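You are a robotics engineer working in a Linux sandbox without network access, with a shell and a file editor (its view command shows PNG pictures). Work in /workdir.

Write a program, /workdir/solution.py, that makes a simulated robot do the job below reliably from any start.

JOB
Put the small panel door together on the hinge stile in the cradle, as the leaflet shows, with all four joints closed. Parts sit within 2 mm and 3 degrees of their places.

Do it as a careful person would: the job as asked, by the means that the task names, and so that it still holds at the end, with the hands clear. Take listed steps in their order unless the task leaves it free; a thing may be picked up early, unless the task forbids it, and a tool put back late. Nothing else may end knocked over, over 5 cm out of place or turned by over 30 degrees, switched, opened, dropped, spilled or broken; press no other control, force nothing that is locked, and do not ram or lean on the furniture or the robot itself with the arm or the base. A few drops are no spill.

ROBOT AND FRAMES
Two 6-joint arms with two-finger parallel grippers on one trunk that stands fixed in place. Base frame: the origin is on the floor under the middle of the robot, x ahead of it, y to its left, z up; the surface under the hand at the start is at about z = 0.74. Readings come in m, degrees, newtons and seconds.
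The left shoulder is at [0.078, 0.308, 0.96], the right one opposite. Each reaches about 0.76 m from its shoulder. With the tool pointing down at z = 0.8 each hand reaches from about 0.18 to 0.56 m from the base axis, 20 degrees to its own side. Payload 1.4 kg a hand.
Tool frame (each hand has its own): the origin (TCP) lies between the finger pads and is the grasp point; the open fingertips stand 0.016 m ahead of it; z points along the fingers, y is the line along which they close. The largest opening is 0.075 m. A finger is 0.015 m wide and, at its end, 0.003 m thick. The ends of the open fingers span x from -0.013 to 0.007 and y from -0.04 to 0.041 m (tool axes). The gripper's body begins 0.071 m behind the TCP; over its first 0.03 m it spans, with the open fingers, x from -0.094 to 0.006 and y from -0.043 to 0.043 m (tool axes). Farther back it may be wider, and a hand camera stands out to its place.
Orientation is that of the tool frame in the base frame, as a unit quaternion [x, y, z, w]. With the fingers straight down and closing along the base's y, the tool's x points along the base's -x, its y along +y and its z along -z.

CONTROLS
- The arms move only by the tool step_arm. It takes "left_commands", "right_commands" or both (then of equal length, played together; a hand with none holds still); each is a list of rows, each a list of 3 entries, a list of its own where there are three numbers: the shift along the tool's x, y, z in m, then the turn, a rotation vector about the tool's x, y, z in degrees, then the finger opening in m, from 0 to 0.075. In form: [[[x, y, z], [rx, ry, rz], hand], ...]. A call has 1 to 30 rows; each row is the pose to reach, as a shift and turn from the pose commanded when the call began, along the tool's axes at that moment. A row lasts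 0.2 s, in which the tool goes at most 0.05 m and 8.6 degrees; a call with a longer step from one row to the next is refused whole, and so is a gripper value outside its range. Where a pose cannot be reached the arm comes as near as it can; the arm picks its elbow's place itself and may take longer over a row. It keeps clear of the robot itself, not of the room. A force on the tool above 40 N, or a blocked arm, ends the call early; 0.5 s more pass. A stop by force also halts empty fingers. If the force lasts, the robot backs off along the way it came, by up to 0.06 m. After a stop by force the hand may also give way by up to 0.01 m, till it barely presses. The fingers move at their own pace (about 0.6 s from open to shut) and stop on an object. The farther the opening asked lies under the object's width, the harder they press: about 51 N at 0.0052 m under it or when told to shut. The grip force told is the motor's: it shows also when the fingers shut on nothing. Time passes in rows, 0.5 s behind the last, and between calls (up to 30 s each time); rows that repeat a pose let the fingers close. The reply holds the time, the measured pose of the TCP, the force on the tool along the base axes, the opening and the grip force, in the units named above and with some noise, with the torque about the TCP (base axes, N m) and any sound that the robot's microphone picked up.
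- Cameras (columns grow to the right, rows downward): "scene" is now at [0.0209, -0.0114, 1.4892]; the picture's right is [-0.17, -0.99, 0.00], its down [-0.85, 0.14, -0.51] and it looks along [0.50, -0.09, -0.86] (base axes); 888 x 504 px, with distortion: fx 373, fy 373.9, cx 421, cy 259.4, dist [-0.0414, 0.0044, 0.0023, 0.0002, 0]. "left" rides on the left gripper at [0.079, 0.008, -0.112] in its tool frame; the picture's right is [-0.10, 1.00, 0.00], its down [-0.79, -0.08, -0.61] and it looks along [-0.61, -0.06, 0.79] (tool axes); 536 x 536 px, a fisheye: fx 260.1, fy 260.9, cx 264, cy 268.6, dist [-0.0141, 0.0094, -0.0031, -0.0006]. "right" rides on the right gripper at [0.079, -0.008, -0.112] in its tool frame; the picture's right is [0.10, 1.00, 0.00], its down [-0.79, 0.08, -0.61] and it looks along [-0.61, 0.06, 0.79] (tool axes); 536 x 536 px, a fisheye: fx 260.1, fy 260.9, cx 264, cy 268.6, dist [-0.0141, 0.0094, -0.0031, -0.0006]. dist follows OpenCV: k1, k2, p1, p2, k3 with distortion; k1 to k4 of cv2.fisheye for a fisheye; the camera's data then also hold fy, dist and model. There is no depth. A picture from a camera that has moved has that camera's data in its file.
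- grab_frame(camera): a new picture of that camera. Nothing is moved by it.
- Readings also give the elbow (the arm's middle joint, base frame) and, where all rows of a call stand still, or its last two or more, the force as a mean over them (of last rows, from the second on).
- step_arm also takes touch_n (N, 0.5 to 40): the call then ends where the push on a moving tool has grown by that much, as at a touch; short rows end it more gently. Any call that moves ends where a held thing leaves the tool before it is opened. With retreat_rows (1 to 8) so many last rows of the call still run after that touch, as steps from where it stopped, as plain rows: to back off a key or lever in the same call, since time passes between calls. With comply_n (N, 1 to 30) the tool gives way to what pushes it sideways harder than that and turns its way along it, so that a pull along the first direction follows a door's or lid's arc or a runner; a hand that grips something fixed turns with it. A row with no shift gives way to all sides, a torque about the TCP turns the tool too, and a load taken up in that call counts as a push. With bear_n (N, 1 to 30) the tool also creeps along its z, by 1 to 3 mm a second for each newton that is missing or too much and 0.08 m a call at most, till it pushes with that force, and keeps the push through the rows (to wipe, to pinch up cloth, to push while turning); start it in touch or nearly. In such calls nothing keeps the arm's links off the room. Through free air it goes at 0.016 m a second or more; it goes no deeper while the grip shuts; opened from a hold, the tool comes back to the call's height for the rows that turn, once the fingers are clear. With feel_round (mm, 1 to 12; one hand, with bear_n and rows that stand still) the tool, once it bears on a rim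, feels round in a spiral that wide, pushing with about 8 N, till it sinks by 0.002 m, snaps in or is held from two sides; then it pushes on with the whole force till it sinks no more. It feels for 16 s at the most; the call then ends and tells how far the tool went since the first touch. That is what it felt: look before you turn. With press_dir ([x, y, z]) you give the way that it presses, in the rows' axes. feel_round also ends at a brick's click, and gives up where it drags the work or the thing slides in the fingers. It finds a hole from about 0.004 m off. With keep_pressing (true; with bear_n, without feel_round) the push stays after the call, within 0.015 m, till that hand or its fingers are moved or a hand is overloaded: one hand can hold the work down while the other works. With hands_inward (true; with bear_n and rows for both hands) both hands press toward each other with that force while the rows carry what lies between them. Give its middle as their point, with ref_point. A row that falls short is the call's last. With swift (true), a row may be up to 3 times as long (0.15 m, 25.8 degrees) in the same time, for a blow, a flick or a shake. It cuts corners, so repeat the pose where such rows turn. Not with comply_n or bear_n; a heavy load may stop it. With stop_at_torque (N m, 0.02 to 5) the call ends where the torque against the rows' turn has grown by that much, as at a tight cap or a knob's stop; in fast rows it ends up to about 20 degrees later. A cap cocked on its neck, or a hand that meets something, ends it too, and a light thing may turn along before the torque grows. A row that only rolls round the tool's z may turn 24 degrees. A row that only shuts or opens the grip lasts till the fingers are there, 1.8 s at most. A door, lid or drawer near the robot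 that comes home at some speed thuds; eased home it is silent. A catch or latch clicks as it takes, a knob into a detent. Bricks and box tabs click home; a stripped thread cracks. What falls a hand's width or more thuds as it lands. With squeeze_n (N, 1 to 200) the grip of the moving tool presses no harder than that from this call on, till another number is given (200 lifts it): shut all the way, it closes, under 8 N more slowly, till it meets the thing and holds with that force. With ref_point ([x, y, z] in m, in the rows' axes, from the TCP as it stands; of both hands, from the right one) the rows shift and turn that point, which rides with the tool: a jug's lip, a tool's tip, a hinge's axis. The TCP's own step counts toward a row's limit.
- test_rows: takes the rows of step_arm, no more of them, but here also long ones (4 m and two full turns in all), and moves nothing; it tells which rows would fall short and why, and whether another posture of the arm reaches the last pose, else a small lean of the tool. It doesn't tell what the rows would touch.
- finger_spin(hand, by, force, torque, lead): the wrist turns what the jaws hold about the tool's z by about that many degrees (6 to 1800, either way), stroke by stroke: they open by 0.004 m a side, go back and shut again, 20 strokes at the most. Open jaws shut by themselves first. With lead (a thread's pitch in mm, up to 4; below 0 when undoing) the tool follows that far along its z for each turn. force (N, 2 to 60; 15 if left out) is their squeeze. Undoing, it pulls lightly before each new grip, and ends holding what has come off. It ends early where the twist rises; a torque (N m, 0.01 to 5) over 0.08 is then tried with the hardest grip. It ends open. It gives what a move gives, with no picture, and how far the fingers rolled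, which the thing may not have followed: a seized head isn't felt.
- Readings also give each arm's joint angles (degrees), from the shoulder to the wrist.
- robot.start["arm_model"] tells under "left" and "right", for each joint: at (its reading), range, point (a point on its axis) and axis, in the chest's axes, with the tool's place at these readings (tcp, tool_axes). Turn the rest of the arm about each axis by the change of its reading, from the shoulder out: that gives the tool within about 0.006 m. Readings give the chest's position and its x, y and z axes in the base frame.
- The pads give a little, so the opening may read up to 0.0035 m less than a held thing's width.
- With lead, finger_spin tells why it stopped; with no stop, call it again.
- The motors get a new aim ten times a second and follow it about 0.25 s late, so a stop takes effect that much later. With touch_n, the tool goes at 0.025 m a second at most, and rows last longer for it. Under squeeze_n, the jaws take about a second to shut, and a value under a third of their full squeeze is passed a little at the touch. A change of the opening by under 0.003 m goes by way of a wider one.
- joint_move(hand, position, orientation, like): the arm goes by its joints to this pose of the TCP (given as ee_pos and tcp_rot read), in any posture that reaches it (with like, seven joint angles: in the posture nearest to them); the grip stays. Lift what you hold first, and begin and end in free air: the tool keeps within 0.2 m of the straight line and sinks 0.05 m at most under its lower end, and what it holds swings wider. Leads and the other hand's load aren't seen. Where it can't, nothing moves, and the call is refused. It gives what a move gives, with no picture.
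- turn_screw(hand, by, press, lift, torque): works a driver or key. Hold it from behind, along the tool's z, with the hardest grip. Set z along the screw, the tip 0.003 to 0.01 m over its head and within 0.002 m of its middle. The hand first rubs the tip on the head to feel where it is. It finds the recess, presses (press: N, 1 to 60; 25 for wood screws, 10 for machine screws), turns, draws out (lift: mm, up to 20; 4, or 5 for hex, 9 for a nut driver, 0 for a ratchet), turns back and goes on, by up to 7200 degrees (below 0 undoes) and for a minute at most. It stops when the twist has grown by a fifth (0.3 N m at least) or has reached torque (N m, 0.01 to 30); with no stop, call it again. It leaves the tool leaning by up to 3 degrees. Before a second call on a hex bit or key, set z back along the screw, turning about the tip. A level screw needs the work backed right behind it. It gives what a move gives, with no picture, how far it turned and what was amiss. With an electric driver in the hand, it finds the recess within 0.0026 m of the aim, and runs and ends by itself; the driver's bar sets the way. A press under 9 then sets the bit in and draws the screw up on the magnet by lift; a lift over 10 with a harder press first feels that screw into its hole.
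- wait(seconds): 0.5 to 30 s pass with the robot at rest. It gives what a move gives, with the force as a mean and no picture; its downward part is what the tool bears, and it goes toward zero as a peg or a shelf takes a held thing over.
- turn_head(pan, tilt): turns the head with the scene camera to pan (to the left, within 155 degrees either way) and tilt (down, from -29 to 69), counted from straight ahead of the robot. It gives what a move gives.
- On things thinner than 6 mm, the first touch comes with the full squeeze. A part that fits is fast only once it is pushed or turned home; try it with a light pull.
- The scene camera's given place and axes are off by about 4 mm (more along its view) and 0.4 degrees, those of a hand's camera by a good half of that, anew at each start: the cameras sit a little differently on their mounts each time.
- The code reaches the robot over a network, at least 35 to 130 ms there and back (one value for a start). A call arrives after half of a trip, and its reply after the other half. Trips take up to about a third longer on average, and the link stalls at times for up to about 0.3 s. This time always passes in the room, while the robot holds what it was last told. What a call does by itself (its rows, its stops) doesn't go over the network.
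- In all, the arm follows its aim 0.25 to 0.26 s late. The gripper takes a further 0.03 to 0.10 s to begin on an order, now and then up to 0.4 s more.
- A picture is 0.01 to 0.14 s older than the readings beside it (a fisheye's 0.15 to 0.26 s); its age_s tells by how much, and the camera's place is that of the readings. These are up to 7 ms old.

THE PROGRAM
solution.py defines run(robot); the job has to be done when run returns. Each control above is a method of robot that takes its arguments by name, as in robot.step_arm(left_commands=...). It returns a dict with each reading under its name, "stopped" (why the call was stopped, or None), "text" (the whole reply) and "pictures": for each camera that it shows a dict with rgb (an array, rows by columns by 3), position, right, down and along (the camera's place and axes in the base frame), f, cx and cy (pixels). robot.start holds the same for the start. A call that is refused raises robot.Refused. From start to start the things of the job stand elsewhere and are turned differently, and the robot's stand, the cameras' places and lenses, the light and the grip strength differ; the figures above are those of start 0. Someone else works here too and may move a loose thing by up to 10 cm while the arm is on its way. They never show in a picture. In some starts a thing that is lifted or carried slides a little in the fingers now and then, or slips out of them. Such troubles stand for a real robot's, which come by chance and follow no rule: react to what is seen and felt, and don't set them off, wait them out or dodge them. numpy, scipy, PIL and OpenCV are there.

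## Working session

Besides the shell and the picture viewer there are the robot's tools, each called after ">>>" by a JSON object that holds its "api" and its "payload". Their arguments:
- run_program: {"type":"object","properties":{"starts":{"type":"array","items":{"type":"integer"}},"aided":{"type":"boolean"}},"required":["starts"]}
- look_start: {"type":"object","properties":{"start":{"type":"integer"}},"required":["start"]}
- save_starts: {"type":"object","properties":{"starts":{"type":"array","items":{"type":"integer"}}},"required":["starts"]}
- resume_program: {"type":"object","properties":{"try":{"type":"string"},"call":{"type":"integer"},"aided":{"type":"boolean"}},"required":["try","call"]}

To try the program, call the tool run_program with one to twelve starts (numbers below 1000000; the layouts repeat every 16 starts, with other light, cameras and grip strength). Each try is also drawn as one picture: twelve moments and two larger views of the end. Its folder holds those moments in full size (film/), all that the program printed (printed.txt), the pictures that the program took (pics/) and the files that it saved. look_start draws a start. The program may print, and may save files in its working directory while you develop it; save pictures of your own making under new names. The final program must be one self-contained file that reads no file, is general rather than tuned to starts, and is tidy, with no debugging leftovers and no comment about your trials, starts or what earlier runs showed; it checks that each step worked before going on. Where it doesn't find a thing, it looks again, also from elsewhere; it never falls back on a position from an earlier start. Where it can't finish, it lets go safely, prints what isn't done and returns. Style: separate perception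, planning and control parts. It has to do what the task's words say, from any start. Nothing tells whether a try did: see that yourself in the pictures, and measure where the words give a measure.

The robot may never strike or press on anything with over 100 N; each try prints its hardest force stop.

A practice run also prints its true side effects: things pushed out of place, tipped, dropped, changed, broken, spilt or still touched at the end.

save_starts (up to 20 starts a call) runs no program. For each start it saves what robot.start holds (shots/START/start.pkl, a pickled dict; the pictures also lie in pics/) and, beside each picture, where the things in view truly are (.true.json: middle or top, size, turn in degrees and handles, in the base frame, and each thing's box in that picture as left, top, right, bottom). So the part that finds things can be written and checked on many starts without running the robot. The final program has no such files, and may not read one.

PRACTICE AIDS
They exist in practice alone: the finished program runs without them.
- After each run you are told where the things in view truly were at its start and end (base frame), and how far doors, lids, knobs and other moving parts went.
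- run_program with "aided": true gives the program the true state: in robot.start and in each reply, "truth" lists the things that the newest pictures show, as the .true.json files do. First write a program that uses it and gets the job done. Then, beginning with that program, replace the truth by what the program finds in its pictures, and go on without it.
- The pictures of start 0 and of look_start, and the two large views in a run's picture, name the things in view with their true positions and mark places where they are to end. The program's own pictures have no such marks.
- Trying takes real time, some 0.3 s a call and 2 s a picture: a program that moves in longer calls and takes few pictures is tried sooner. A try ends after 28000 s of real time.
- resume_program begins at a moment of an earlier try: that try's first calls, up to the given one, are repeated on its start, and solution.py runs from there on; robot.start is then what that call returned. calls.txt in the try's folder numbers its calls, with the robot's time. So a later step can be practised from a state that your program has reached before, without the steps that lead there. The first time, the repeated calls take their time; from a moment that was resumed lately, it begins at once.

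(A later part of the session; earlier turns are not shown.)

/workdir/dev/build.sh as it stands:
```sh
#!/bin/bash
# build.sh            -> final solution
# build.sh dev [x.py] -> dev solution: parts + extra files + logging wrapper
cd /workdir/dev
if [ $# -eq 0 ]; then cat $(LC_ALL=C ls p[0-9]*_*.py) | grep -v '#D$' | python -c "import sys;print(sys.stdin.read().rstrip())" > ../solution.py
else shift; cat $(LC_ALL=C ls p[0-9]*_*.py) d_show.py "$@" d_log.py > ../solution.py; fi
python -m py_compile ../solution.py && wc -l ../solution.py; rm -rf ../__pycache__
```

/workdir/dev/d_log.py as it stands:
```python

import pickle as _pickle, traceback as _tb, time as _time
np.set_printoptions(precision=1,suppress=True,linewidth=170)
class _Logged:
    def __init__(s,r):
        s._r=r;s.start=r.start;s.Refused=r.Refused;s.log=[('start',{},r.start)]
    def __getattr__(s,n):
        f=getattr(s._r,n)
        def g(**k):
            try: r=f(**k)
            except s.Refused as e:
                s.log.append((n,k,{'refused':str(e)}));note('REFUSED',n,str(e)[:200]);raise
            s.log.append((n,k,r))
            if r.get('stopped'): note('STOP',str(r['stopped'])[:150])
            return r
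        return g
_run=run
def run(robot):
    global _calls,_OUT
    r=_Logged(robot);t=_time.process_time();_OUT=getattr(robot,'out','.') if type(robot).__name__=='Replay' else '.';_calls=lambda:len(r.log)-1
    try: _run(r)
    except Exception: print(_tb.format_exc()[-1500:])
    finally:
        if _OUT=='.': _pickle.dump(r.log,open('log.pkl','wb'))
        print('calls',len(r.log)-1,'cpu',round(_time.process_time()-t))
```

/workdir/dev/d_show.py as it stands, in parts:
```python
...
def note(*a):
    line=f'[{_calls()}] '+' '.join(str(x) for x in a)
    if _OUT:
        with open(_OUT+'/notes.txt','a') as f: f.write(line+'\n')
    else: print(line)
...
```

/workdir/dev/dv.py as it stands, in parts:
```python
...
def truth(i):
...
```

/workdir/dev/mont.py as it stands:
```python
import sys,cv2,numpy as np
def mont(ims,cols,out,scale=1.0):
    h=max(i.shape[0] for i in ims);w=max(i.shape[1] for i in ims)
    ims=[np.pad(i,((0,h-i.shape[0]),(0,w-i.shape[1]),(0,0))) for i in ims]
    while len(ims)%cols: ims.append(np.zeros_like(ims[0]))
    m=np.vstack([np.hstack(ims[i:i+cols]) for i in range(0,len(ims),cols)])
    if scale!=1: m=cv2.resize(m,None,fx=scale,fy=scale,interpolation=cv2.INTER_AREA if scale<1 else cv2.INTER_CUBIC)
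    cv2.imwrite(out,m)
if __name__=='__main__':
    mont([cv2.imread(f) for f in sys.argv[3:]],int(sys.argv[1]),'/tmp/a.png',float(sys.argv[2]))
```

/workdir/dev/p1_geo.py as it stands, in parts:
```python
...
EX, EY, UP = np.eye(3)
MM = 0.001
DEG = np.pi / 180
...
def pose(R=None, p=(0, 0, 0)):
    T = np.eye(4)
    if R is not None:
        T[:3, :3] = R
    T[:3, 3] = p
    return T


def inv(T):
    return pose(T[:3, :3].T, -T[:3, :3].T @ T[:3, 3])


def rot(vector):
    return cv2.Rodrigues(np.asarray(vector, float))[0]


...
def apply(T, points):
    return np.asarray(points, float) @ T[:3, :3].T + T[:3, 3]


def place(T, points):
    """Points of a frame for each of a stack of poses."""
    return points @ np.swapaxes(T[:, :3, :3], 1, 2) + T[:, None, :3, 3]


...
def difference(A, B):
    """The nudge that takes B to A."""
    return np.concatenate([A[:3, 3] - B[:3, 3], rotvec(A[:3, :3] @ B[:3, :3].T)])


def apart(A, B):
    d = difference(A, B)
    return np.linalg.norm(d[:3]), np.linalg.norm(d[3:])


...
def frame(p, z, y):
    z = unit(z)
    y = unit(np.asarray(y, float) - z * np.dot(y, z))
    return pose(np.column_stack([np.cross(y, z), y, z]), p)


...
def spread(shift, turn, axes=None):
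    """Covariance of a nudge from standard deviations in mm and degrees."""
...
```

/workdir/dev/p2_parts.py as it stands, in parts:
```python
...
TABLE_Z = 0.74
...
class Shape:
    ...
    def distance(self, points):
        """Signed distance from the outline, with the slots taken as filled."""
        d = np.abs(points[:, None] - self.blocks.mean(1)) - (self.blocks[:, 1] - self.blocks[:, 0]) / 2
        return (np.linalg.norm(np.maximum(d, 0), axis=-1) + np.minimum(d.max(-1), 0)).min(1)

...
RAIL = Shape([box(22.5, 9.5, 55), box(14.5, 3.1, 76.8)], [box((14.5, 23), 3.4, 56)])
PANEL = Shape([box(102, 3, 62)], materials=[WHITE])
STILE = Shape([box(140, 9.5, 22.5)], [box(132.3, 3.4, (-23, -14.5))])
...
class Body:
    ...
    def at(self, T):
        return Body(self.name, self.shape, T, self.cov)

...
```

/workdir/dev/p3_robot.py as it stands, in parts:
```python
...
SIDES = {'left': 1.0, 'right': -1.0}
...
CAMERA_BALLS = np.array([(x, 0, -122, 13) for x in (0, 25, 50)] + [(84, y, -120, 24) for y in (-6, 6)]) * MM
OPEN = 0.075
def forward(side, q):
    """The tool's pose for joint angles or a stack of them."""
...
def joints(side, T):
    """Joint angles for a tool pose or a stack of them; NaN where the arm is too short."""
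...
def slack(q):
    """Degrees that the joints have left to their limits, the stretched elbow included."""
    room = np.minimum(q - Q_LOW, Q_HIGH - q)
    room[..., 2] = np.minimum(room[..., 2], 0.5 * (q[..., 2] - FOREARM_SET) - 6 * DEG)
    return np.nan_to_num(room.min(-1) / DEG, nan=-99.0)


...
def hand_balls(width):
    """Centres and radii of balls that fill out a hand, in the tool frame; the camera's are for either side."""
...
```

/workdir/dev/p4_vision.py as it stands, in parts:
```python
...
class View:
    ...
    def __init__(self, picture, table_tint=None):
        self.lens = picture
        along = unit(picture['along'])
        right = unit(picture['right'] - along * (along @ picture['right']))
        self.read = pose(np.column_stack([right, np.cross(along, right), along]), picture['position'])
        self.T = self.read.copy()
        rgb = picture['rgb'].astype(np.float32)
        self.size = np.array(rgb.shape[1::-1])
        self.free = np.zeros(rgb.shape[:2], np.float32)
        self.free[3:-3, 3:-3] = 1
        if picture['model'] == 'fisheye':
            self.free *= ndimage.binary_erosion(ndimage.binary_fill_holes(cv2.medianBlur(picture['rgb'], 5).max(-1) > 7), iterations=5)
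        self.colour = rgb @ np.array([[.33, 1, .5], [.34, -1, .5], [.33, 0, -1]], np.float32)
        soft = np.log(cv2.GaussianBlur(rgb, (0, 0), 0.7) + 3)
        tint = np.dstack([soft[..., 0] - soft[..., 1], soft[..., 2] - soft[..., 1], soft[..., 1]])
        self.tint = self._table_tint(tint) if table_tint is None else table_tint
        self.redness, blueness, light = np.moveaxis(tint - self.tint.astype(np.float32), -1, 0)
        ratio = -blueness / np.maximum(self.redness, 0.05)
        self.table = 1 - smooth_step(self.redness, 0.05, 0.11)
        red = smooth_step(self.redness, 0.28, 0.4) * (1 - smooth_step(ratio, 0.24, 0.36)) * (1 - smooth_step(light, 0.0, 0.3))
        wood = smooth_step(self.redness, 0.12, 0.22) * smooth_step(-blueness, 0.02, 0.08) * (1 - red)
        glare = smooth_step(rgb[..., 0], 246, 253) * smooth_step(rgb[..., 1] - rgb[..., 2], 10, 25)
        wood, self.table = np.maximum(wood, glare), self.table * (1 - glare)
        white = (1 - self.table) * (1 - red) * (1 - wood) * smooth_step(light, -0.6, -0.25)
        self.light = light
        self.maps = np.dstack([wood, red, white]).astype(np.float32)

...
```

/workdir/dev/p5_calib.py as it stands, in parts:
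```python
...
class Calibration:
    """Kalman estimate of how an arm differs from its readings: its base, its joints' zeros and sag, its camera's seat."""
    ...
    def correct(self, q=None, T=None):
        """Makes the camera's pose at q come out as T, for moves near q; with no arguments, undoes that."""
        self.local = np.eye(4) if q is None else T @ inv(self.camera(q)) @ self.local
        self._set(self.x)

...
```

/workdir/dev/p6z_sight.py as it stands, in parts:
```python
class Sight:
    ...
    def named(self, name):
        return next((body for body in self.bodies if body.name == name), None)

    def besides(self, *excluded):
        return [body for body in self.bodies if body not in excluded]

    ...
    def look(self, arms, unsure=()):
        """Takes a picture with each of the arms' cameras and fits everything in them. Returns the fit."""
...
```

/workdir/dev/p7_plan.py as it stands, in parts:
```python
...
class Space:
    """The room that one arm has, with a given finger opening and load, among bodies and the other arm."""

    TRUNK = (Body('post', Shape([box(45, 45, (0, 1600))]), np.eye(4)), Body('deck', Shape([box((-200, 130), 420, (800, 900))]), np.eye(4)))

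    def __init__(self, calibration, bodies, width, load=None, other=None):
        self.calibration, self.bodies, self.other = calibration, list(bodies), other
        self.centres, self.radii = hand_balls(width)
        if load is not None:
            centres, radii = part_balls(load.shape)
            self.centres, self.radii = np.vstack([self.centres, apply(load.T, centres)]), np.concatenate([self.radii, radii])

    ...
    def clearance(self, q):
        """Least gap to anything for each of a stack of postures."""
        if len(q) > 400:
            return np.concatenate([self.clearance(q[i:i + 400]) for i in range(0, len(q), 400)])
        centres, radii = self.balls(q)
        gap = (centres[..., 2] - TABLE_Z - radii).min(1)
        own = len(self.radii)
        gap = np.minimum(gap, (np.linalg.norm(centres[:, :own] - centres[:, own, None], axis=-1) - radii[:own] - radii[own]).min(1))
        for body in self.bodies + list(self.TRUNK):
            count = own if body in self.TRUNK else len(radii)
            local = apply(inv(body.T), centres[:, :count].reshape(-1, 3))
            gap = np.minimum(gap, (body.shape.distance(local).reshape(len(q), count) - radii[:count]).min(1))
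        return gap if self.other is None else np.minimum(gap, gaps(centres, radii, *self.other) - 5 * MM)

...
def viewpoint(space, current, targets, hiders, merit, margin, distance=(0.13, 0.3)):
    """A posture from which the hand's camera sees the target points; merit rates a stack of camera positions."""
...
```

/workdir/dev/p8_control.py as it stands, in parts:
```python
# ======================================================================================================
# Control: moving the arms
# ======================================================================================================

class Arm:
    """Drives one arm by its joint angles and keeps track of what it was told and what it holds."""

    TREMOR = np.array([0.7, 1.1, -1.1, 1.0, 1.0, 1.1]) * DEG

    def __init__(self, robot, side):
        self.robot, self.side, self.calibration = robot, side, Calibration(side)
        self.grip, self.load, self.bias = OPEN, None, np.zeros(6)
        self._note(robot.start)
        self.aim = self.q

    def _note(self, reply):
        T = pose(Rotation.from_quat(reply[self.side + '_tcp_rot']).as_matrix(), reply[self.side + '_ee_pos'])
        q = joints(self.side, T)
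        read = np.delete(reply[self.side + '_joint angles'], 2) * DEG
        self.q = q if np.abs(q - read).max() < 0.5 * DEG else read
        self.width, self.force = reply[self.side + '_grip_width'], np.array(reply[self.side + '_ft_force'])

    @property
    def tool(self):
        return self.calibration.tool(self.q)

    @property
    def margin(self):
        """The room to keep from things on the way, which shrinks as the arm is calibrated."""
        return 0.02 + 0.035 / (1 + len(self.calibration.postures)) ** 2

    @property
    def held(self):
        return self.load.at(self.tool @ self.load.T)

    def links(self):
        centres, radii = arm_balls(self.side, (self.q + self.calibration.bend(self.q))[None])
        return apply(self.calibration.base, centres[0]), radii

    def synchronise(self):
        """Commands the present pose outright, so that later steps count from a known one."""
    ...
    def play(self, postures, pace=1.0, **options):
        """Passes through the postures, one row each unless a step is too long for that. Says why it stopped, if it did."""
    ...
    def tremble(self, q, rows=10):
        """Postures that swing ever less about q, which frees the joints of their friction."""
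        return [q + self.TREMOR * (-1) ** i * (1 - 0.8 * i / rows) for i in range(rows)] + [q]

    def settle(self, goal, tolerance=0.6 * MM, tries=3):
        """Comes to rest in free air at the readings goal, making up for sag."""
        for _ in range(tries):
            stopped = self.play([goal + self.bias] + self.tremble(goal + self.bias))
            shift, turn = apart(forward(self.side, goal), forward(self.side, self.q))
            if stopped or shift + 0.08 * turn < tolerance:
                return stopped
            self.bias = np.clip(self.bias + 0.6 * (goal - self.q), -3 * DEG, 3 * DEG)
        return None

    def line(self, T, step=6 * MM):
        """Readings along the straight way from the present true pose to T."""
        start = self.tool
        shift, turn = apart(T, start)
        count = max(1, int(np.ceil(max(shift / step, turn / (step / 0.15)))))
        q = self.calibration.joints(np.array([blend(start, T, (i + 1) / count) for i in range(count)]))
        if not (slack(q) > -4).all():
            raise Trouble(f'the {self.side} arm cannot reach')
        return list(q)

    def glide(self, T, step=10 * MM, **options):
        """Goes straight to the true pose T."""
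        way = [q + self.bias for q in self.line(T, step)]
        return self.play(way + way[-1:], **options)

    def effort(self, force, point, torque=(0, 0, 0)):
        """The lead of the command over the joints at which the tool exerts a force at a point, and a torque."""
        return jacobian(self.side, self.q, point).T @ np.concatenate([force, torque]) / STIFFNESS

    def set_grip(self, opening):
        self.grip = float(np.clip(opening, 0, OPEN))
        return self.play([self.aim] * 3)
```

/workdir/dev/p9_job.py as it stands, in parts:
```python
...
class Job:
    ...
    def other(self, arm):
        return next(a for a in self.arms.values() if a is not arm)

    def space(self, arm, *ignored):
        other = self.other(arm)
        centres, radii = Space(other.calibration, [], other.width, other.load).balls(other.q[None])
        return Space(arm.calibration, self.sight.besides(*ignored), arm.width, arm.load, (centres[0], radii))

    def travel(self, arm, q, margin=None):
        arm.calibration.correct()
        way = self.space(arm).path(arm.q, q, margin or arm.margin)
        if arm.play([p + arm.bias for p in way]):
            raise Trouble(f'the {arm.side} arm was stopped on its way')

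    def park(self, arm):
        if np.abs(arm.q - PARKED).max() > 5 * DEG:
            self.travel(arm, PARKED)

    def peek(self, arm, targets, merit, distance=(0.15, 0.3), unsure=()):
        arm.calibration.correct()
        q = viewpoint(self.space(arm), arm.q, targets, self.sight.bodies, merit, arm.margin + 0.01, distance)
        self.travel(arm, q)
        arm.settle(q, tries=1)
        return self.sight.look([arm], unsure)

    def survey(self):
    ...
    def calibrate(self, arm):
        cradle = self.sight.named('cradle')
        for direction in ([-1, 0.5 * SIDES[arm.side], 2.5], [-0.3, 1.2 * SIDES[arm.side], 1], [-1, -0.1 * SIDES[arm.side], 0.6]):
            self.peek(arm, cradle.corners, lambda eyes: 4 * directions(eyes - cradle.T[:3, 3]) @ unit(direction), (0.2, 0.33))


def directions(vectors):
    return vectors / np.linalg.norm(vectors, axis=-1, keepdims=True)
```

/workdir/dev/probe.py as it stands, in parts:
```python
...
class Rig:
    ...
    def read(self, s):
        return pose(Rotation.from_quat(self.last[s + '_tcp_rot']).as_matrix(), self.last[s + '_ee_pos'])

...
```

View /tmp/a.png

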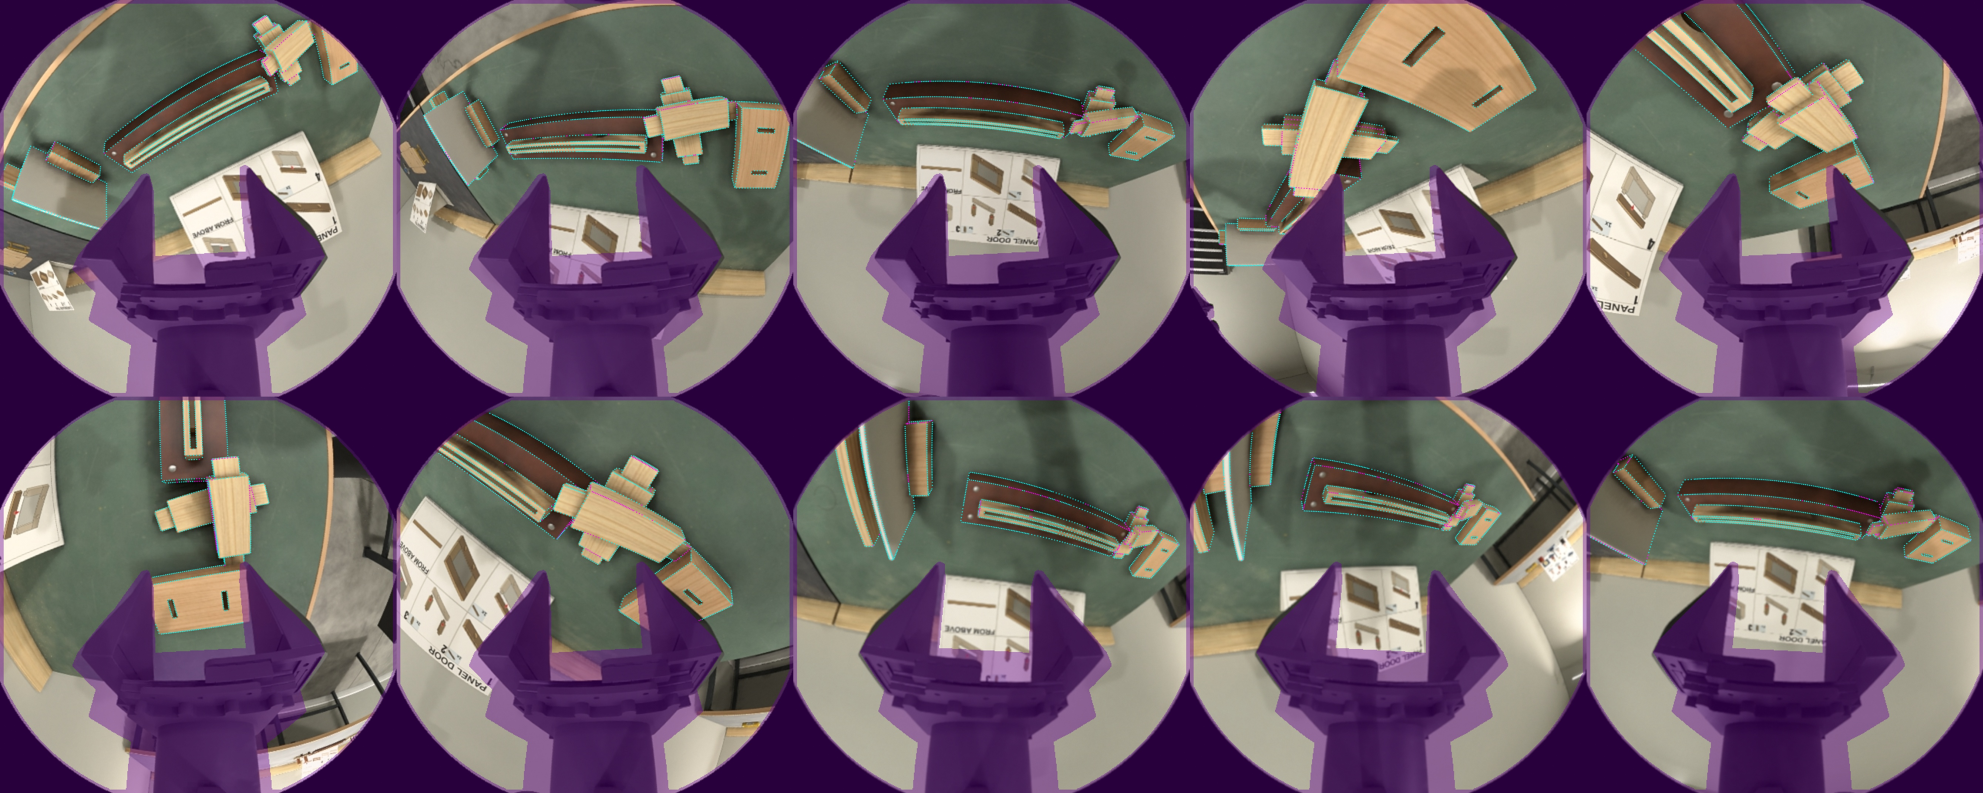

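View /tmp/b.png

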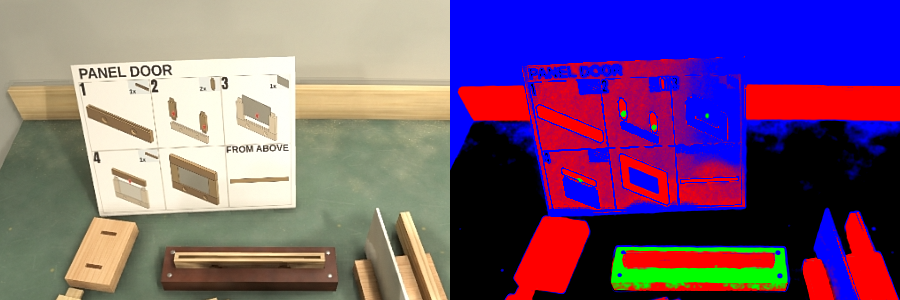

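```bash
cd /workdir/dev; python - <<'E'
s=open('p4_vision.py').read()
s=s.replace('''        wood, self.table = np.maximum(wood, glare), self.table * (1 - glare)
''','''        self.table *= 1 - glare
''').replace("np.dstack([wood, red, white])","np.dstack([np.maximum(wood, glare), red, white])")
open('p4_vision.py','w').write(s)

s=open('p7_plan.py').read()
s=s.replace('''        self.centres, self.radii = hand_balls(width)
''','''        self.centres, self.radii = hand_balls(width)
        self.tips = np.flatnonzero((self.centres[:, 2] > 0))
''').replace('''        gap = (centres[..., 2] - TABLE_Z - radii).min(1)
''','''        height = centres[..., 2] - TABLE_Z - radii
        height[:, self.tips] += self.TIP_LEEWAY
        gap = height.min(1)
''').replace('''    TRUNK = (''','''    TIP_LEEWAY = 6 * MM
    TRUNK = (''').replace('''            count = own if body in self.TRUNK else len(radii)
            local = apply(inv(body.T), centres[:, :count].reshape(-1, 3))
            gap = np.minimum(gap, (body.shape.distance(local).reshape(len(q), count) - radii[:count]).min(1))
''','''            count = own if body in self.TRUNK else len(radii)
            local = apply(inv(body.T), centres[:, :count].reshape(-1, 3))
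            gap = np.minimum(gap, (body.shape.distance(local).reshape(len(q), count) - radii[:count]).min(1))
''')
s+='''# ======================================================================================================
# Planning: how to hold a part
# ======================================================================================================

class Grip:
    """One way to hold a part: the tool's pose in the part's frame and the width between the fingers."""

    def __init__(self, T, width, opening=OPEN):
        self.T, self.width, self.opening = T, width, opening


class Grips:
    """All ways to hold a shape by two opposite faces, with a measure of how firm each is."""

    PAD = np.array([(x, 0, z) for x in (-6, 0, 5) for z in (14, 10, 6, 2, -2, -6)]) * MM

    def __init__(self, shape):
        half, poses, widths, firmness = shape.blocks[0, 1], [], [], []
        for axis in np.flatnonzero(half < 0.03):
            a, b = (axis + 1) % 3, (axis + 2) % 3
            ticks = [np.linspace(-1, 1, 7 if half[k] < 0.06 else 13) * (half[k] - (8 if half[k] > 0.02 else 4) * MM) for k in (a, b)]
            e = np.eye(3)
            stack = np.array([frame(u * e[a] + v * e[b], np.cos(turn) * e[a] + np.sin(turn) * e[b], flip * e[axis])
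                              for u, v, turn, flip in itertools.product(*ticks, np.arange(0, 360, 10) * DEG, (1, -1))]) @ pose(None, -8 * MM * UP)
            covered = (np.abs(place(stack, self.PAD)) < half).all(-1).mean(1)
            centres, radii = hand_balls(OPEN)
            solid = centres[:, 2] < -0.07
            room = (shape.distance(place(stack, centres[solid]).reshape(-1, 3)).reshape(len(stack), -1) - radii[solid]).min(1)
            keep = (covered > 0.45) & (room > 12 * MM)
            poses.append(stack[keep])
            widths.append(np.full(keep.sum(), 2 * half[axis]))
            firmness.append(covered[keep] - 4 * np.linalg.norm(stack[keep, :3, 3], axis=1))
        self.poses, self.widths, self.firmness = map(np.concatenate, (poses, widths, firmness))


def backed(poses, distance):
    """Tool poses drawn back along their own z."""
    return poses @ pose(None, -distance * UP)


def raised(poses, height):
    return pose(None, height * UP) @ poses


def ease(calibration, bodies, grips, T, rise, chosen=None):
    """How easily the arm takes a part from the pose T, or leaves it there, with each grip: merit and opening."""
    count = len(grips.poses)
    merit, opening = np.full(count, -np.inf), np.zeros(count)
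    index = np.arange(count) if chosen is None else np.flatnonzero(chosen)
    tools = T @ grips.poses[index]
    stations = np.stack([tools, raised(tools, rise), backed(tools, 0.025), backed(tools, 0.05)], 1)
    q = calibration.joints(stations.reshape(-1, 4, 4)).reshape(-1, 4, 6)
    room = slack(q).min(1)
    camera = place(tools, CAMERA_BALLS[-1:, :3])[:, 0, 2] - CAMERA_BALLS[-1, 3]
    possible = (room > 1.5) & (camera > TABLE_Z) & (tools[:, 2, 3] + 15 * MM * tools[:, 2, 2] > TABLE_Z)
    for width, spare in itertools.product(np.unique(grips.widths), (14 * MM, 9 * MM, 5.5 * MM)):
        rows = np.flatnonzero(possible & (grips.widths[index] == width) & (merit[index] < 2.5))
        if len(rows):
            gap = Space(calibration, bodies, width + 2 * spare).clearance(q[rows].reshape(-1, 6)).reshape(-1, 4).min(1)
            value = np.where(gap > 2 * MM, np.sqrt(np.minimum(room[rows] / 12, 1)) + 2 * np.sqrt(np.clip(np.minimum(gap, spare) / (11 * MM), 0, 1)), -np.inf)
            better = value > merit[index[rows]]
            merit[index[rows[better]]], opening[index[rows[better]]] = value[better], width + 2 * spare
    return merit, opening


def in_sight(tools, mount, points):
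    """For each of a stack of tool poses, the share of the points that its camera sees past the fingers."""
    cameras = tools @ mount
    local = (points - cameras[:, None, :3, 3]) @ cameras[:, :3, :3]
    local /= np.linalg.norm(local, axis=-1, keepdims=True)
    return ((local[..., 2] > np.cos(54 * DEG)) & (local[..., 1] < -0.12 + 0.6 * np.maximum(np.abs(local[..., 0]) - 0.2, 0))).mean(1)


'''
open('p7_plan.py','w').write(s)

s=open('p8_control.py').read()
s=s.replace('''    def __init__(self, robot, side):''','''    FRICTION = np.array([0.25, 0.7, 0.55, 0.35, 0.3, 0.3]) * DEG

    def __init__(self, robot, side):''').replace("* DEG\n\n    FRICTION","* DEG\n    FRICTION")
s=s.replace("        self.grip, self.load, self.bias = OPEN, None, np.zeros(6)\n","        self.grip, self.load, self.leads = OPEN, None, np.array([-self.FRICTION, self.FRICTION])\n")
s=s.replace('''    @property
    def margin(self):''','''    @property
    def bias(self):
        return self.leads.mean(0)

    @property
    def margin(self):''')
i,j=s.index('    def settle'),s.index('    def line')
s=s[:i]+'''    def settle(self, goal):
        """Comes to rest in free air close to the readings goal, with the joints free of strain."""
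        stopped = self.play([goal + self.bias] + self.tremble(goal + self.bias))
        if not stopped:
            self.leads += 0.5 * np.clip(goal - self.q, -DEG, DEG)
        return stopped

    def lead(self, motion):
        """How far the command has to run ahead of joints that are to move by so much."""
        return self.bias + np.clip(motion / (0.06 * DEG), -1, 1) * (self.leads[1] - self.leads[0]) / 2

    def steer(self, way, tolerance=0.7 * MM, tries=4):
        """Follows the readings in way through free air, then corrects until the last is met."""
        for _ in range(tries):
            motions = np.diff([self.q, *way], axis=0)
            rows = [q + self.lead(motion) for q, motion in zip(way, motions)]
            stopped = self.play(rows + rows[-1:])
            error, driven = way[-1] - self.q, np.flatnonzero(np.abs(motions[-1]) > 0.06 * DEG)
            shift, turn = apart(forward(self.side, way[-1]), forward(self.side, self.q))
            note('  steer', error / DEG * 10, f'{shift / MM:.1f}mm {turn / DEG:.2f}')  #D
            if stopped or np.abs(error).max() > 1.5 * DEG:
                return stopped or 'held back'
            self.leads[(motions[-1, driven] > 0).astype(int), driven] += 0.7 * error[driven]
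            middle, half = self.bias, np.clip((self.leads[1] - self.leads[0]) / 2, 0.4 * self.FRICTION, 2 * self.FRICTION)
            self.leads = np.array([middle - half, middle + half])
            if shift + 0.08 * turn < tolerance:
                break
            way = way[-1:]
        return None

'''+s[j:]
i,j=s.index('    def glide'),s.index('    def effort')
s=s[:i]+'''    def glide(self, T, step=8 * MM, **options):
        """Goes straight to the true pose T."""
        return self.steer(self.line(T, step), **options)

'''+s[j:]
open('p8_control.py','w').write(s)
s=open('p9_job.py').read()
s=s.replace("arm.settle(q, tries=1)","arm.settle(q)")
open('p9_job.py','w').write(s)
E
cat >> d_show.py <<'E'
import pickle as _pk
def checkpoint(job,label):
    names={id(v):k for k,v in globals().items() if isinstance(v,(Shape,type)) and getattr(v,'__module__','')!='builtins' and k[0]!='_' and k[0].isupper() and k!='Rotation'}
    class P(_pk.Pickler):
        def persistent_id(s,o):
            if o is job.robot: return 'robot'
            if isinstance(o,(Fit,)): return 'None'
            return names.get(id(o))
    with open(f'{_OUT}/state_{label}.pkl','wb') as f: P(f).dump(job)
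    note('CHECKPOINT',label)
def restore(robot,tag,label):
    import glob
    class U(_pk.Unpickler):
        def persistent_load(s,k): return robot if k=='robot' else None if k=='None' else globals()[k]
    job=U(open(sorted(glob.glob(f'/workdir/runs/{tag}*'))[-1]+f'/state_{label}.pkl','rb')).load();globals()['JOB']=job
    return job
E
cat > t.py <<'E'
from dv import *
t=time.time();G={s:Grips(s) for s in (RAIL,PANEL,STILE)};print([len(g.poses) for g in G.values()],time.time()-t)
cal={s:Calibration(s) for s in SIDES};g=G[RAIL]
LEAF={}
for i in range(16):
    B,rails=truth(i);C=B['cradle'].T;out=f'{i:2d}';t=time.time()
    for side in SIDES:
        for s in (-1,1):
            goal=C@pose(rot(UP*np.pi*(s>0)),[s*.1175,0,.055])
            m,o=ease(cal[side],B.values(),g,goal,.03)
            for w in np.unique(g.widths):
                k=(g.widths==w)&np.isfinite(m);
                el=-np.arcsin((goal@g.poses[k])[:,2,2])/DEG
                out+=f" | {side[0]}{'LR'[s>0]}{'TW'[int(w>.03)]} "+(f'{m[k].max():.1f} {el.min():3.0f}..{el.max():2.0f}' if k.any() else '    --     ')
    print(out,f'{time.time()-t:.0f}s')
E
python t.py
```

```text
[4860, 3564, 6828] 4.850042819976807
 0 | lLT 3.0  -0..80 | lLW 3.0  -0..70 | lRT 3.0  10..20 | lRW 2.9 -10..10 | rLT 3.0  10..70 | rLW 3.0  -0..60 | rRT 3.0  40..90 | rRW 3.0  10..80 2s
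 1 | lLT 3.0  20..70 | lLW 3.0  10..70 | lRT 3.0  10..40 | lRW 3.0 -10..40 | rLT 3.0  10..20 | rLW 3.0 -10..30 | rRT 3.0  10..70 | rRW 3.0  -0..70 2s
 2 | lLT 3.0  -0..80 | lLW 3.0  -0..70 | lRT 3.0  10..30 | lRW 3.0 -10..30 | rLT 3.0  10..50 | rLW 3.0  -0..60 | rRT 3.0  30..90 | rRW 3.0  10..80 2s
 3 | lLT 3.0  10..70 | lLW 3.0  -0..70 | lRT 3.0  10..30 | lRW 3.0 -10..30 | rLT 3.0  10..30 | rLW 3.0 -10..40 | rRT 3.0  30..70 | rRW 3.0  -0..70 2s
 4 | lLT 3.0  -0..70 | lLW 3.0  -0..60 | lRT 3.0  10..20 | lRW 3.0 -10..20 | rLT 3.0  10..40 | rLW 3.0  -0..50 | rRT 3.0  40..70 | rRW 3.0  10..70 2s
 5 | lLT 3.0  20..90 | lLW 3.0  10..80 | lRT 3.0  10..60 | lRW 3.0  -0..60 | rLT 3.0  10..30 | rLW 3.0 -10..20 | rRT 3.0  30..80 | rRW 3.0  -0..70 2s
 6 | lLT 3.0  20..70 | lLW 3.0  10..70 | lRT 3.0  10..40 | lRW 3.0 -10..40 | rLT 3.0  10..20 | rLW 3.0 -10..30 | rRT 3.0  30..70 | rRW 3.0  -0..70 2s
 7 | lLT 3.0  -0..80 | lLW 3.0  -0..70 | lRT 3.0  10..30 | lRW 3.0 -10..30 | rLT 3.0  10..50 | rLW 3.0  -0..60 | rRT 3.0  30..90 | rRW 3.0  10..80 2s
 8 | lLT     --      | lLW 3.0 -10..30 | lRT     --      | lRW 3.0  -0..50 | rLT 3.0  10..20 | rLW     --      | rRT 3.0  20..70 | rRW 3.0  10..70 1s
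 9 | lLT 3.0  20..70 | lLW 3.0  10..70 | lRT 3.0  10..40 | lRW 3.0 -10..40 | rLT 3.0  10..20 | rLW 3.0 -10..30 | rRT 3.0  10..70 | rRW 3.0  -0..70 2s
10 | lLT 3.0  10..90 | lLW 3.0  10..80 | lRT 3.0  10..40 | lRW 3.0  -0..40 | rLT 3.0  10..40 | rLW 3.0  -0..50 | rRT 3.0  40..90 | rRW 3.0  10..80 2s
11 | lLT 3.0  -0..70 | lLW 3.0  -0..60 | lRT 3.0  10..20 | lRW 3.0 -10..20 | rLT 3.0  10..40 | rLW 3.0  -0..50 | rRT 2.9  30..70 | rRW 3.0  10..70 1s
12 | lLT 2.9  10..20 | lLW 3.0  -0..50 | lRT     --      | lRW 2.7 -10..-0 | rLT 3.0  10..10 | rLW 3.0 -10..40 | rRT     --      | rRW 3.0  -0..60 1s
13 | lLT 3.0  20..90 | lLW 3.0  10..80 | lRT 3.0  10..50 | lRW 3.0  -0..50 | rLT 3.0  10..40 | rLW 3.0 -10..30 | rRT 3.0  10..80 | rRW 3.0  -0..70 2s
14 | lLT 3.0  20..90 | lLW 3.0  10..80 | lRT 3.0  10..60 | lRW 3.0  -0..60 | rLT 3.0  10..30 | rLW 3.0 -10..20 | rRT 3.0  30..80 | rRW 3.0  -0..70 2s
15 | lLT 3.0  20..90 | lLW 3.0  10..80 | lRT 3.0  10..60 | lRW 3.0  -0..60 | rLT 3.0  10..30 | rLW 3.0 -10..20 | rRT 3.0  30..80 | rRW 3.0  -0..70 2s
```

```bash
cd /workdir/dev; cat > e6.py <<'E'
GR={}
def grips_of(s):
    if s not in GR: GR[s]=Grips(s)
    return GR[s]
def truth_of(job):
    for n,k,r in job.robot.log[::-1]:
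        if 'truth' in r: return r['truth']
def true_groove(job,b):
    T=[t for n,k,r in job.robot.log if 'truth' in r for t in (r['truth'] if isinstance(r['truth'],list) else r['truth']['things']) if t['name']=='door rail' and np.linalg.norm(t['centre']-b.T[:3,3])<.02]
    y=T[-1]['yaw']*DEG;return np.sign(np.cos(y)*b.T[0,0]+np.sin(y)*b.T[1,0])
def rail_goals(job):
    C=job.sight.named('cradle').T;out=[]
    for s in (-1,1):
        g=C@pose(rot(UP*np.pi*(s>0)),[s*.1175,0,.055])
        if all(np.linalg.norm(b.T[:3,3]-g[:3,3])>.02 for b in job.sight.bodies): out+=[g,g@pose(rot(EX*np.pi))]
    return out
def plan_direct(job,body,goals,rise,depth,keys):
    g=grips_of(body.shape);best=(-np.inf,);obs=job.sight.besides(body)
    for arm in job.arms.values():
        arm.calibration.correct()
        m1,o1=ease(arm.calibration,obs,g,body.T,rise)
        for goal in goals:
            m2,o2=ease(arm.calibration,obs,g,goal,depth,np.isfinite(m1))
            tot=m1+m2+g.firmness+in_sight(goal@g.poses,arm.calibration.mount,keys(goal))
            i=tot.argmax()
            if tot[i]>best[0]: best=(tot[i],arm,Grip(g.poses[i],g.widths[i],o1[i]),goal,o2[i],m1[i],m2[i],g.firmness[i])
    if len(best)>1: note('plan',body.name,best[1].side,np.array(best[5:])*10,best[0],'grip',best[2].T[:3,3]*1e3,best[2].T[:3,2]*10,best[2].width,best[2].opening,'tool@goal',(best[3]@best[2].T)[:3,2]*10)
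    return best
def pick(job,arm,body,grip,rise):
    arm.set_grip(grip.opening);arm.calibration.correct()
    q=arm.calibration.joints(backed(body.T@grip.T,.05));job.travel(arm,q);arm.settle(q)
    job.sight.look([arm],[body])
    arm.glide(backed(body.T@grip.T,.022));job.sight.look([arm])
    arm.glide(body.T@grip.T,5*MM);job.sight.look([arm])
    note('before close',difference(arm.tool,body.T@grip.T)*[1e3,1e3,1e3,57,57,57])
    arm.set_grip(0);note('width',arm.width,arm.force)
    job.sight.bodies.remove(body);arm.load=body.at(inv(arm.tool)@body.T);arm.load.cov=spread(2.5,2.5);T0=arm.load.T
    arm.glide(raised(arm.tool,rise),6*MM,tries=1);job.sight.look([arm])
    note('in hand',difference(arm.load.T,T0)*[1e3,1e3,1e3,57,57,57],arm.load.support)
def err(job,arm,goal):
    C=job.sight.named('cradle').T;d=difference(inv(C)@arm.held.T,inv(C)@goal);return d*[1e3,1e3,1e3,57.3,57.3,57.3]
def hover(job,arm,goal,n=3,arms=None):
    for k in range(n):
        job.sight.look(arms or [arm]);note('hover err',err(job,arm,goal),'load',arm.load.T[:3,3]*1e3)
        arm.glide(goal@inv(arm.load.T))
def run(robot):
    job=Job(robot);job.survey()
    for arm in list(job.arms.values())[::-1]:
        job.calibrate(arm);job.park(arm) if arm.side=='right' else 0
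    rails=[b for b in job.sight.bodies if b.shape is RAIL]
    for b in rails:
        g=true_groove(job,b);note('marks',g,(np.array(b.marks).reshape(-1,4)*100).round().tolist())
        if g<0: b.T=b.T@pose(rot(UP*np.pi))
    checkpoint(job,'cal')
    plans=[plan_direct(job,b,rail_goals(job),.05,.035,lambda g:g[:3,3]-np.outer([.06,.07,.08,.09],UP)) for b in rails]
    k=int(np.argmax([p[0] for p in plans]));_,arm,grip,goal,opening,*_=plans[k]
    job.park(job.other(arm));pick(job,arm,rails[k],grip,.05)
    arm.calibration.correct();q=arm.calibration.joints(raised(goal,.05)@inv(arm.load.T));job.travel(arm,q);arm.settle(q)
    hover(job,arm,raised(goal,.028));job.goal=goal;job.opening=opening;job.arm=arm
    job.sight.look([arm]);note('hover err',err(job,arm,raised(goal,.028)))
    checkpoint(job,'hover')
E
./build.sh dev e6.py
```

```text
1570 ../solution.py
```

>>> {"api": "run_program", "payload": {"starts": [34], "aided": true}}

```text
start 34: the program ran to its end; ended at 143 s after 61 calls; force stops 0; side effects: door rail0 is still touched; picture: runs/009_start34/film.png
truly, at the start (base frame, m): door rail middle [0.385, -0.033, 0.749], turned -155.0 degrees; door rail middle [0.383, 0.143, 0.749], turned 64.0 degrees; plywood panel middle [0.507, -0.312, 0.81], turned -5.0 degrees; plain stile middle [0.5, -0.392, 0.78], turned -5.0 degrees; panel rest middle [0.504, -0.352, 0.755], turned -5.0 degrees; hinge stile middle [0.5, -0.06, 0.774], turned -90.0 degrees; rail rest middle [0.49, 0.23, 0.755], turned -90.0 degrees
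truly, at the end (base frame, m): door rail middle [0.498, -0.178, 0.881], turned 90.0 degrees; door rail middle [0.383, 0.143, 0.749], turned 64.0 degrees; plywood panel middle [0.507, -0.312, 0.81], turned -5.0 degrees; plain stile middle [0.5, -0.392, 0.78], turned -5.0 degrees; hinge stile middle [0.5, -0.06, 0.774], turned -90.0 degrees; panel rest middle [0.504, -0.352, 0.755], turned -5.0 degrees; leaflet middle [0.815, -0.005, 0.873], turned -86.0 degrees; rail rest middle [0.49, 0.23, 0.755], turned -90.0 degrees
calls 61 cpu 50
```

```bash
cd /workdir; cut -c1-210 runs/009*/notes.txt
```

```text
[9] look ['r'] ['[-5.8 -0.4  2.7 -1.4  1.5  0.9]'] ce:0.65/336 pt:0.42/56 pl:0.57/82 se:0.87/32 rt:0.80/84 r1:0.63/76 r2:0.76/84
[12] look ['r'] ['[-1.4 -1.1 -0.3  0.2 -0.1  0. ]'] ce:0.64/282 pt:0.63/89 pl:0.82/115 se:0.59/52 rt:0.76/51 r1:0.60/73 r2:0.72/49
[15] look ['r'] ['[-1.2  3.7 -0.9 -0.   0.1  0.3]'] ce:0.68/339 pt:0.58/47 pl:0.67/50 se:0.80/33 rt:0.81/81 r1:0.64/80 r2:0.72/39
[19] look ['l'] ['[-12.2   1.1  -1.5  -0.1  -2.3  -0.3]'] ce:0.63/305 pt:0.55/35 pl:0.59/67 se:0.73/14 rt:0.78/112 r1:0.58/131 r2:0.65/84
[22] look ['l'] ['[-0.1  0.2 -0.8 -0.  -0.1  0.1]'] ce:0.61/308 pt:0.54/37 pl:0.60/68 se:0.73/15 rt:0.79/111 r1:0.56/111 r2:0.66/77
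[25] look ['l'] ['[-0.5 -1.  -1.8  0.4  0.1 -0.1]'] ce:0.65/339 pt:0.52/52 pl:0.65/80 se:0.80/33 rt:0.76/54 r1:0.67/77 r2:0.64/35
[25] marks -1.0 [[0.0, 0.0, 0.0, 0.0], [0.0, 0.0, 13.0, 19.0], [0.0, 0.0, 0.0, 0.0], [0.0, 0.0, 0.0, 0.0], [0.0, 0.0, 0.0, 0.0], [0.0, 0.0, 0.0, 0.0]]
[25] marks 1.0 [[0.0, 0.0, 4.0, 46.0], [0.0, 0.0, 3.0, 47.0], [0.0, 0.0, 2.0, 21.0], [0.0, 0.0, 0.0, 0.0], [0.0, 0.0, 0.0, 0.0], [0.0, 0.0, -2.0, 24.0]]
[25] CHECKPOINT cal
[25] plan rail 1 right [29.9 30.   5. ] 7.493402871179923 grip [  0.  -13.   -2.7] [0.  9.4 3.4] 0.045 0.073 tool@goal [ 9.4  0.  -3.4]
[25] plan rail 2 left [28.1 30.   5.9] 7.405661900924804 grip [ 0.   9.8 15.7] [  0. -10.   0.] 0.045 0.073 tool@goal [10.   0.1  0. ]
[30] look ['r'] ['[ 5.2 -2.   0.7  0.2 -0.5  0.1]'] ce:0.66/497 rt:0.81/75 r1:0.70/144
[31]   steer [-0.4  2.6 -0.1  0.7 -0.8 -0.3] 2.2mm 0.35
[32]   steer [-0.1  2.1 -0.6 -0.6  0.3 -1.3] 1.3mm 0.17
[33]   steer [-0.8 -3.5  5.6 -1.2 -2.  -1.2] 1.7mm 0.24
[34]   steer [-0.  -1.2 -6.4  3.9  0.  -1. ] 4.1mm 0.36
[35] look ['r'] ['[ 0.8  0.1 -0.1 -0.  -0.1  0.2]'] ce:0.67/494 rt:0.79/91 r1:0.69/144
[36]   steer [-0.1 -1.9  7.2 -6.8  0.9 -0.8] 1.7mm 0.16
[37]   steer [-0.8  3.1 -9.6  9.9 -1.4  1. ] 1.6mm 0.38
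[38]   steer [-0.5  1.3  0.9 -0.8  1.2 -4. ] 1.4mm 0.44
[39]   steer [-0.3 -0.3 -0.1 -0.7  0.7  1.6] 0.5mm 0.25
[40] look ['r'] ['[ 1.3  0.2  0.5  0.1 -0.1  0.2]'] ce:0.66/557 rt:0.75/99 r1:0.64/136 r2:0.66/17
[40] before close [-0.2  0.2  0.4  0.   0.2  0.1]
[41] width 0.0445 [-0.8 -0.6  1.4]
[42]   steer [ 0.4 -1.6 -5.2  3.4  0.8  0.9] 3.7mm 0.38
[43] look ['r'] ['[ 0.2  0.2 -0.5 -0.1  0.   0.1]'] ce:0.64/537 rt:0.81/86 r2:0.70/17 r1:0.61/94
[43] in hand [-0.2 -1.4  0.2 -0.3  0.2  0. ] (np.float64(0.6117162050691655), np.int64(94))
[46] look ['r'] ['[-0.4  2.2 -3.7  0.   0.2 -0.2]'] ce:0.69/312 pt:0.55/42 pl:0.39/53 r1:0.58/93
[46] hover err [-0.5  0.  14.8 -0.8 -0.3 -0.4] load [-1.5  0.2 13. ]
[47]   steer [ -0.8   2.8   2.4 -13.9  -1.7   0.3] 1.8mm 0.88
[48]   steer [ 0.4 -2.1 -1.8  2.6  0.6  0.5] 1.9mm 0.15
[49]   steer [-2.  -1.8 -1.  -0.5 -0.8 -0.1] 2.5mm 0.34
[50]   steer [ 0.6  3.1  2.6 -1.1  2.7  0.7] 3.8mm 0.48
[51] look ['r'] ['[-1.1  1.2 -1.1  0.1  0.2  0.2]'] ce:0.67/316 pt:0.57/46 pl:0.40/52 r1:0.58/93
[51] hover err [-2.   1.3  3.2  0.3  0.3  0.5] load [-1.5  0.2 13. ]
[52]   steer [-1.1 -0.5  1.   3.  -0.9 -0.6] 1.9mm 0.37
[53]   steer [ 0.8  1.2 -0.5 -4.9  1.8 -1.3] 1.5mm 0.40
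[54]   steer [-2.1 -0.9 -1.6 -0.1  0.1  0.3] 2.5mm 0.35
[55]   steer [ 1.1  1.6  0.6 -4.7  0.9  0.1] 0.8mm 0.26
[56] look ['r'] ['[-1.5  1.3 -0.5  0.1  0.3  0.3]'] ce:0.65/333 pt:0.55/50 pl:0.41/53 r1:0.57/93
[56] hover err [ 0.5 -0.6 -0.  -0.5 -0.1  0. ] load [-1.5  0.2 13. ]
[57]   steer [-0.3  1.5  0.5 -0.9 -0.6  1.1] 1.1mm 0.14
[58]   steer [-0.4  1.4  0.2 -0.5 -0.7  1.1] 1.0mm 0.14
[59]   steer [ 0.5  0.1 -0.1 -1.   3.   0.1] 0.6mm 0.28
[60]   steer [ 0.1  0.1 -0.5  0.8  1.1 -1.3] 0.3mm 0.18
[61] look ['r'] ['[-0.7  0.7 -0.1  0.1  0.3  0.2]'] ce:0.64/322 pt:0.58/49 pl:0.41/53 r1:0.57/93
[61] hover err [ 0.5  0.6  0.6  0.1  0.2 -0. ]
[61] CHECKPOINT hover
```

```bash
cd /workdir/dev; python mont.py 2 0.8 ../runs/009*/fit040* ../runs/009*/fit061*
```

```text
(no output)
```

View /tmp/a.png

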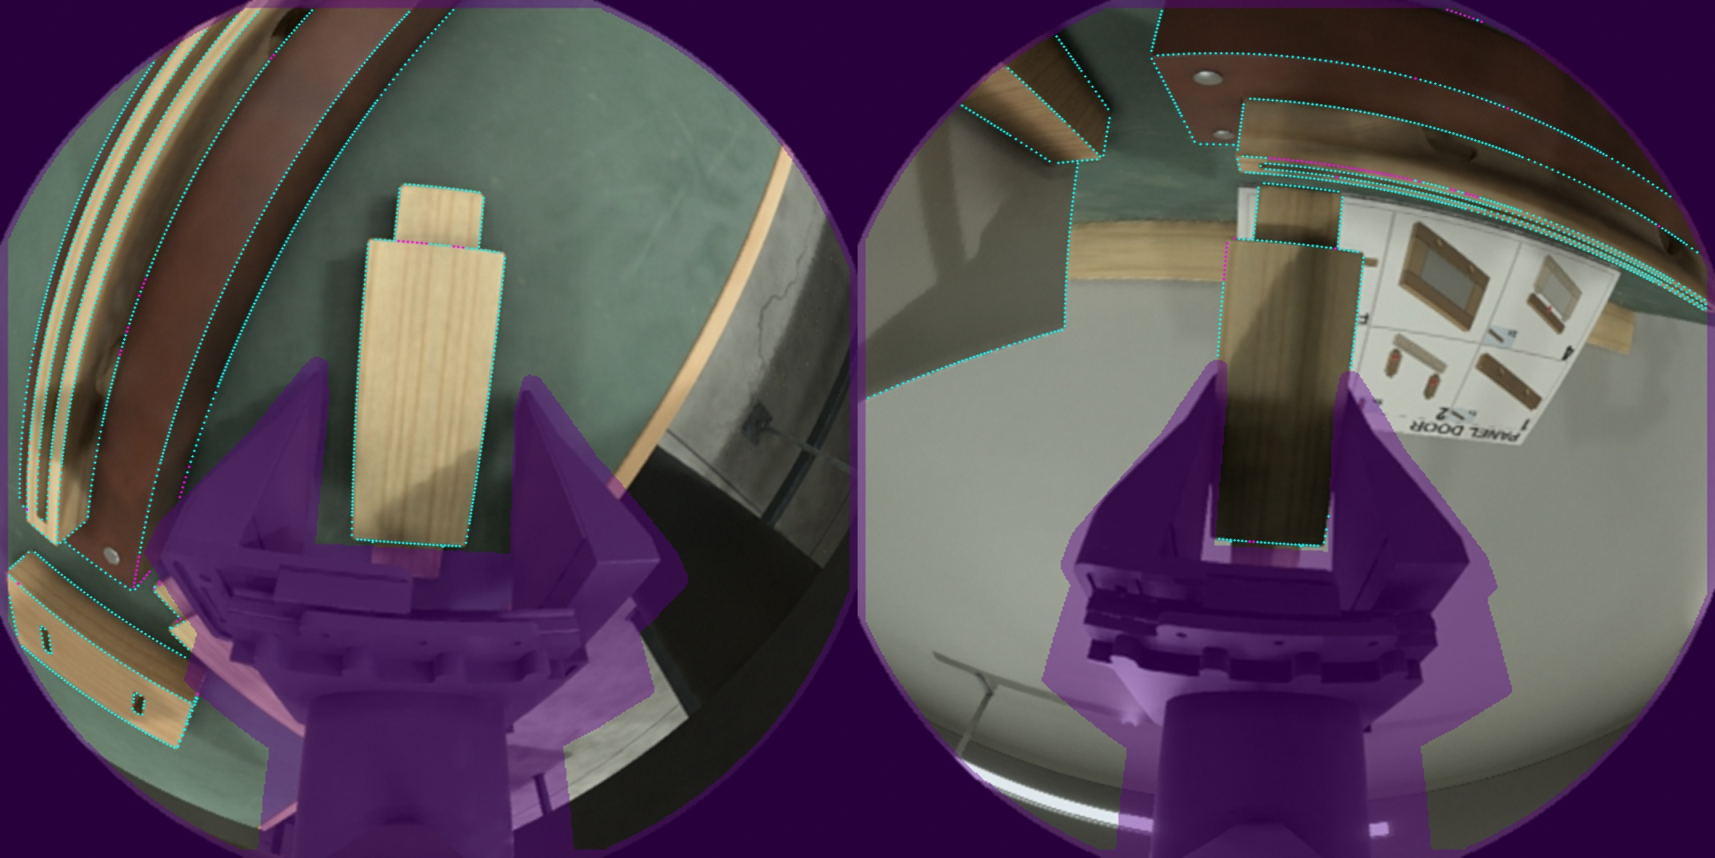

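```bash
cd /workdir/dev; cat >> e6.py <<'E'
def tru(job,name='door rail',near=None):
    t=truth_of(job);t=t if isinstance(t,list) else t['things']
    return [(x['centre'],x['yaw'],x['tilt']) for x in t if x['name']==name and (near is None or np.linalg.norm(x['centre']-near)<.04)]
def observe(job,arm,spot,span=.02):
    C=job.sight.named('cradle').T;o=job.other(arm);o.calibration.correct()
    targets=spot+np.array(list(itertools.product((-1,1),(-1,1),(-1,2))))*span
    def merit(e):
        d=directions(e-spot);return 4*np.abs(d@C[:3,0])
    q=viewpoint(job.space(o),o.q,targets,job.sight.bodies,merit,.035,(.13,.22));job.travel(o,q);o.settle(q)
    note('observer',(o.calibration.camera(o.q)[:3,3]-spot)*1e3)
    return o
E
cat > e7.py <<'E'
def run(robot):
    job=restore(robot,'009','hover');arm=job.arm;goal=job.goal
    o=observe(job,arm,goal[:3,3]-.055*UP)
    for k in range(2):
        arm.load.cov=spread(2,1.5)
        job.sight.look([arm,o]);note('err',err(job,arm,raised(goal,.028)),tru(job,near=goal[:3,3]))
    arm.glide(raised(goal,.026)@inv(arm.load.T));job.sight.look([arm,o]);note('err',err(job,arm,goal),tru(job,near=goal[:3,3]))
    checkpoint(job,'hover')
    for h in (22,18,14,10,6,2,-2,-6):
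        q=arm.calibration.joints(raised(goal,h*MM)@inv(arm.load.T))
        arm.play([q+arm.lead(q-arm.q)]*2);note(h,'err',err(job,arm,goal),arm.force)
    job.sight.look([arm,o]);note('err',err(job,arm,goal),tru(job,near=goal[:3,3]))
E
./build.sh dev e6.py e7.py
```

```text
1593 ../solution.py
```

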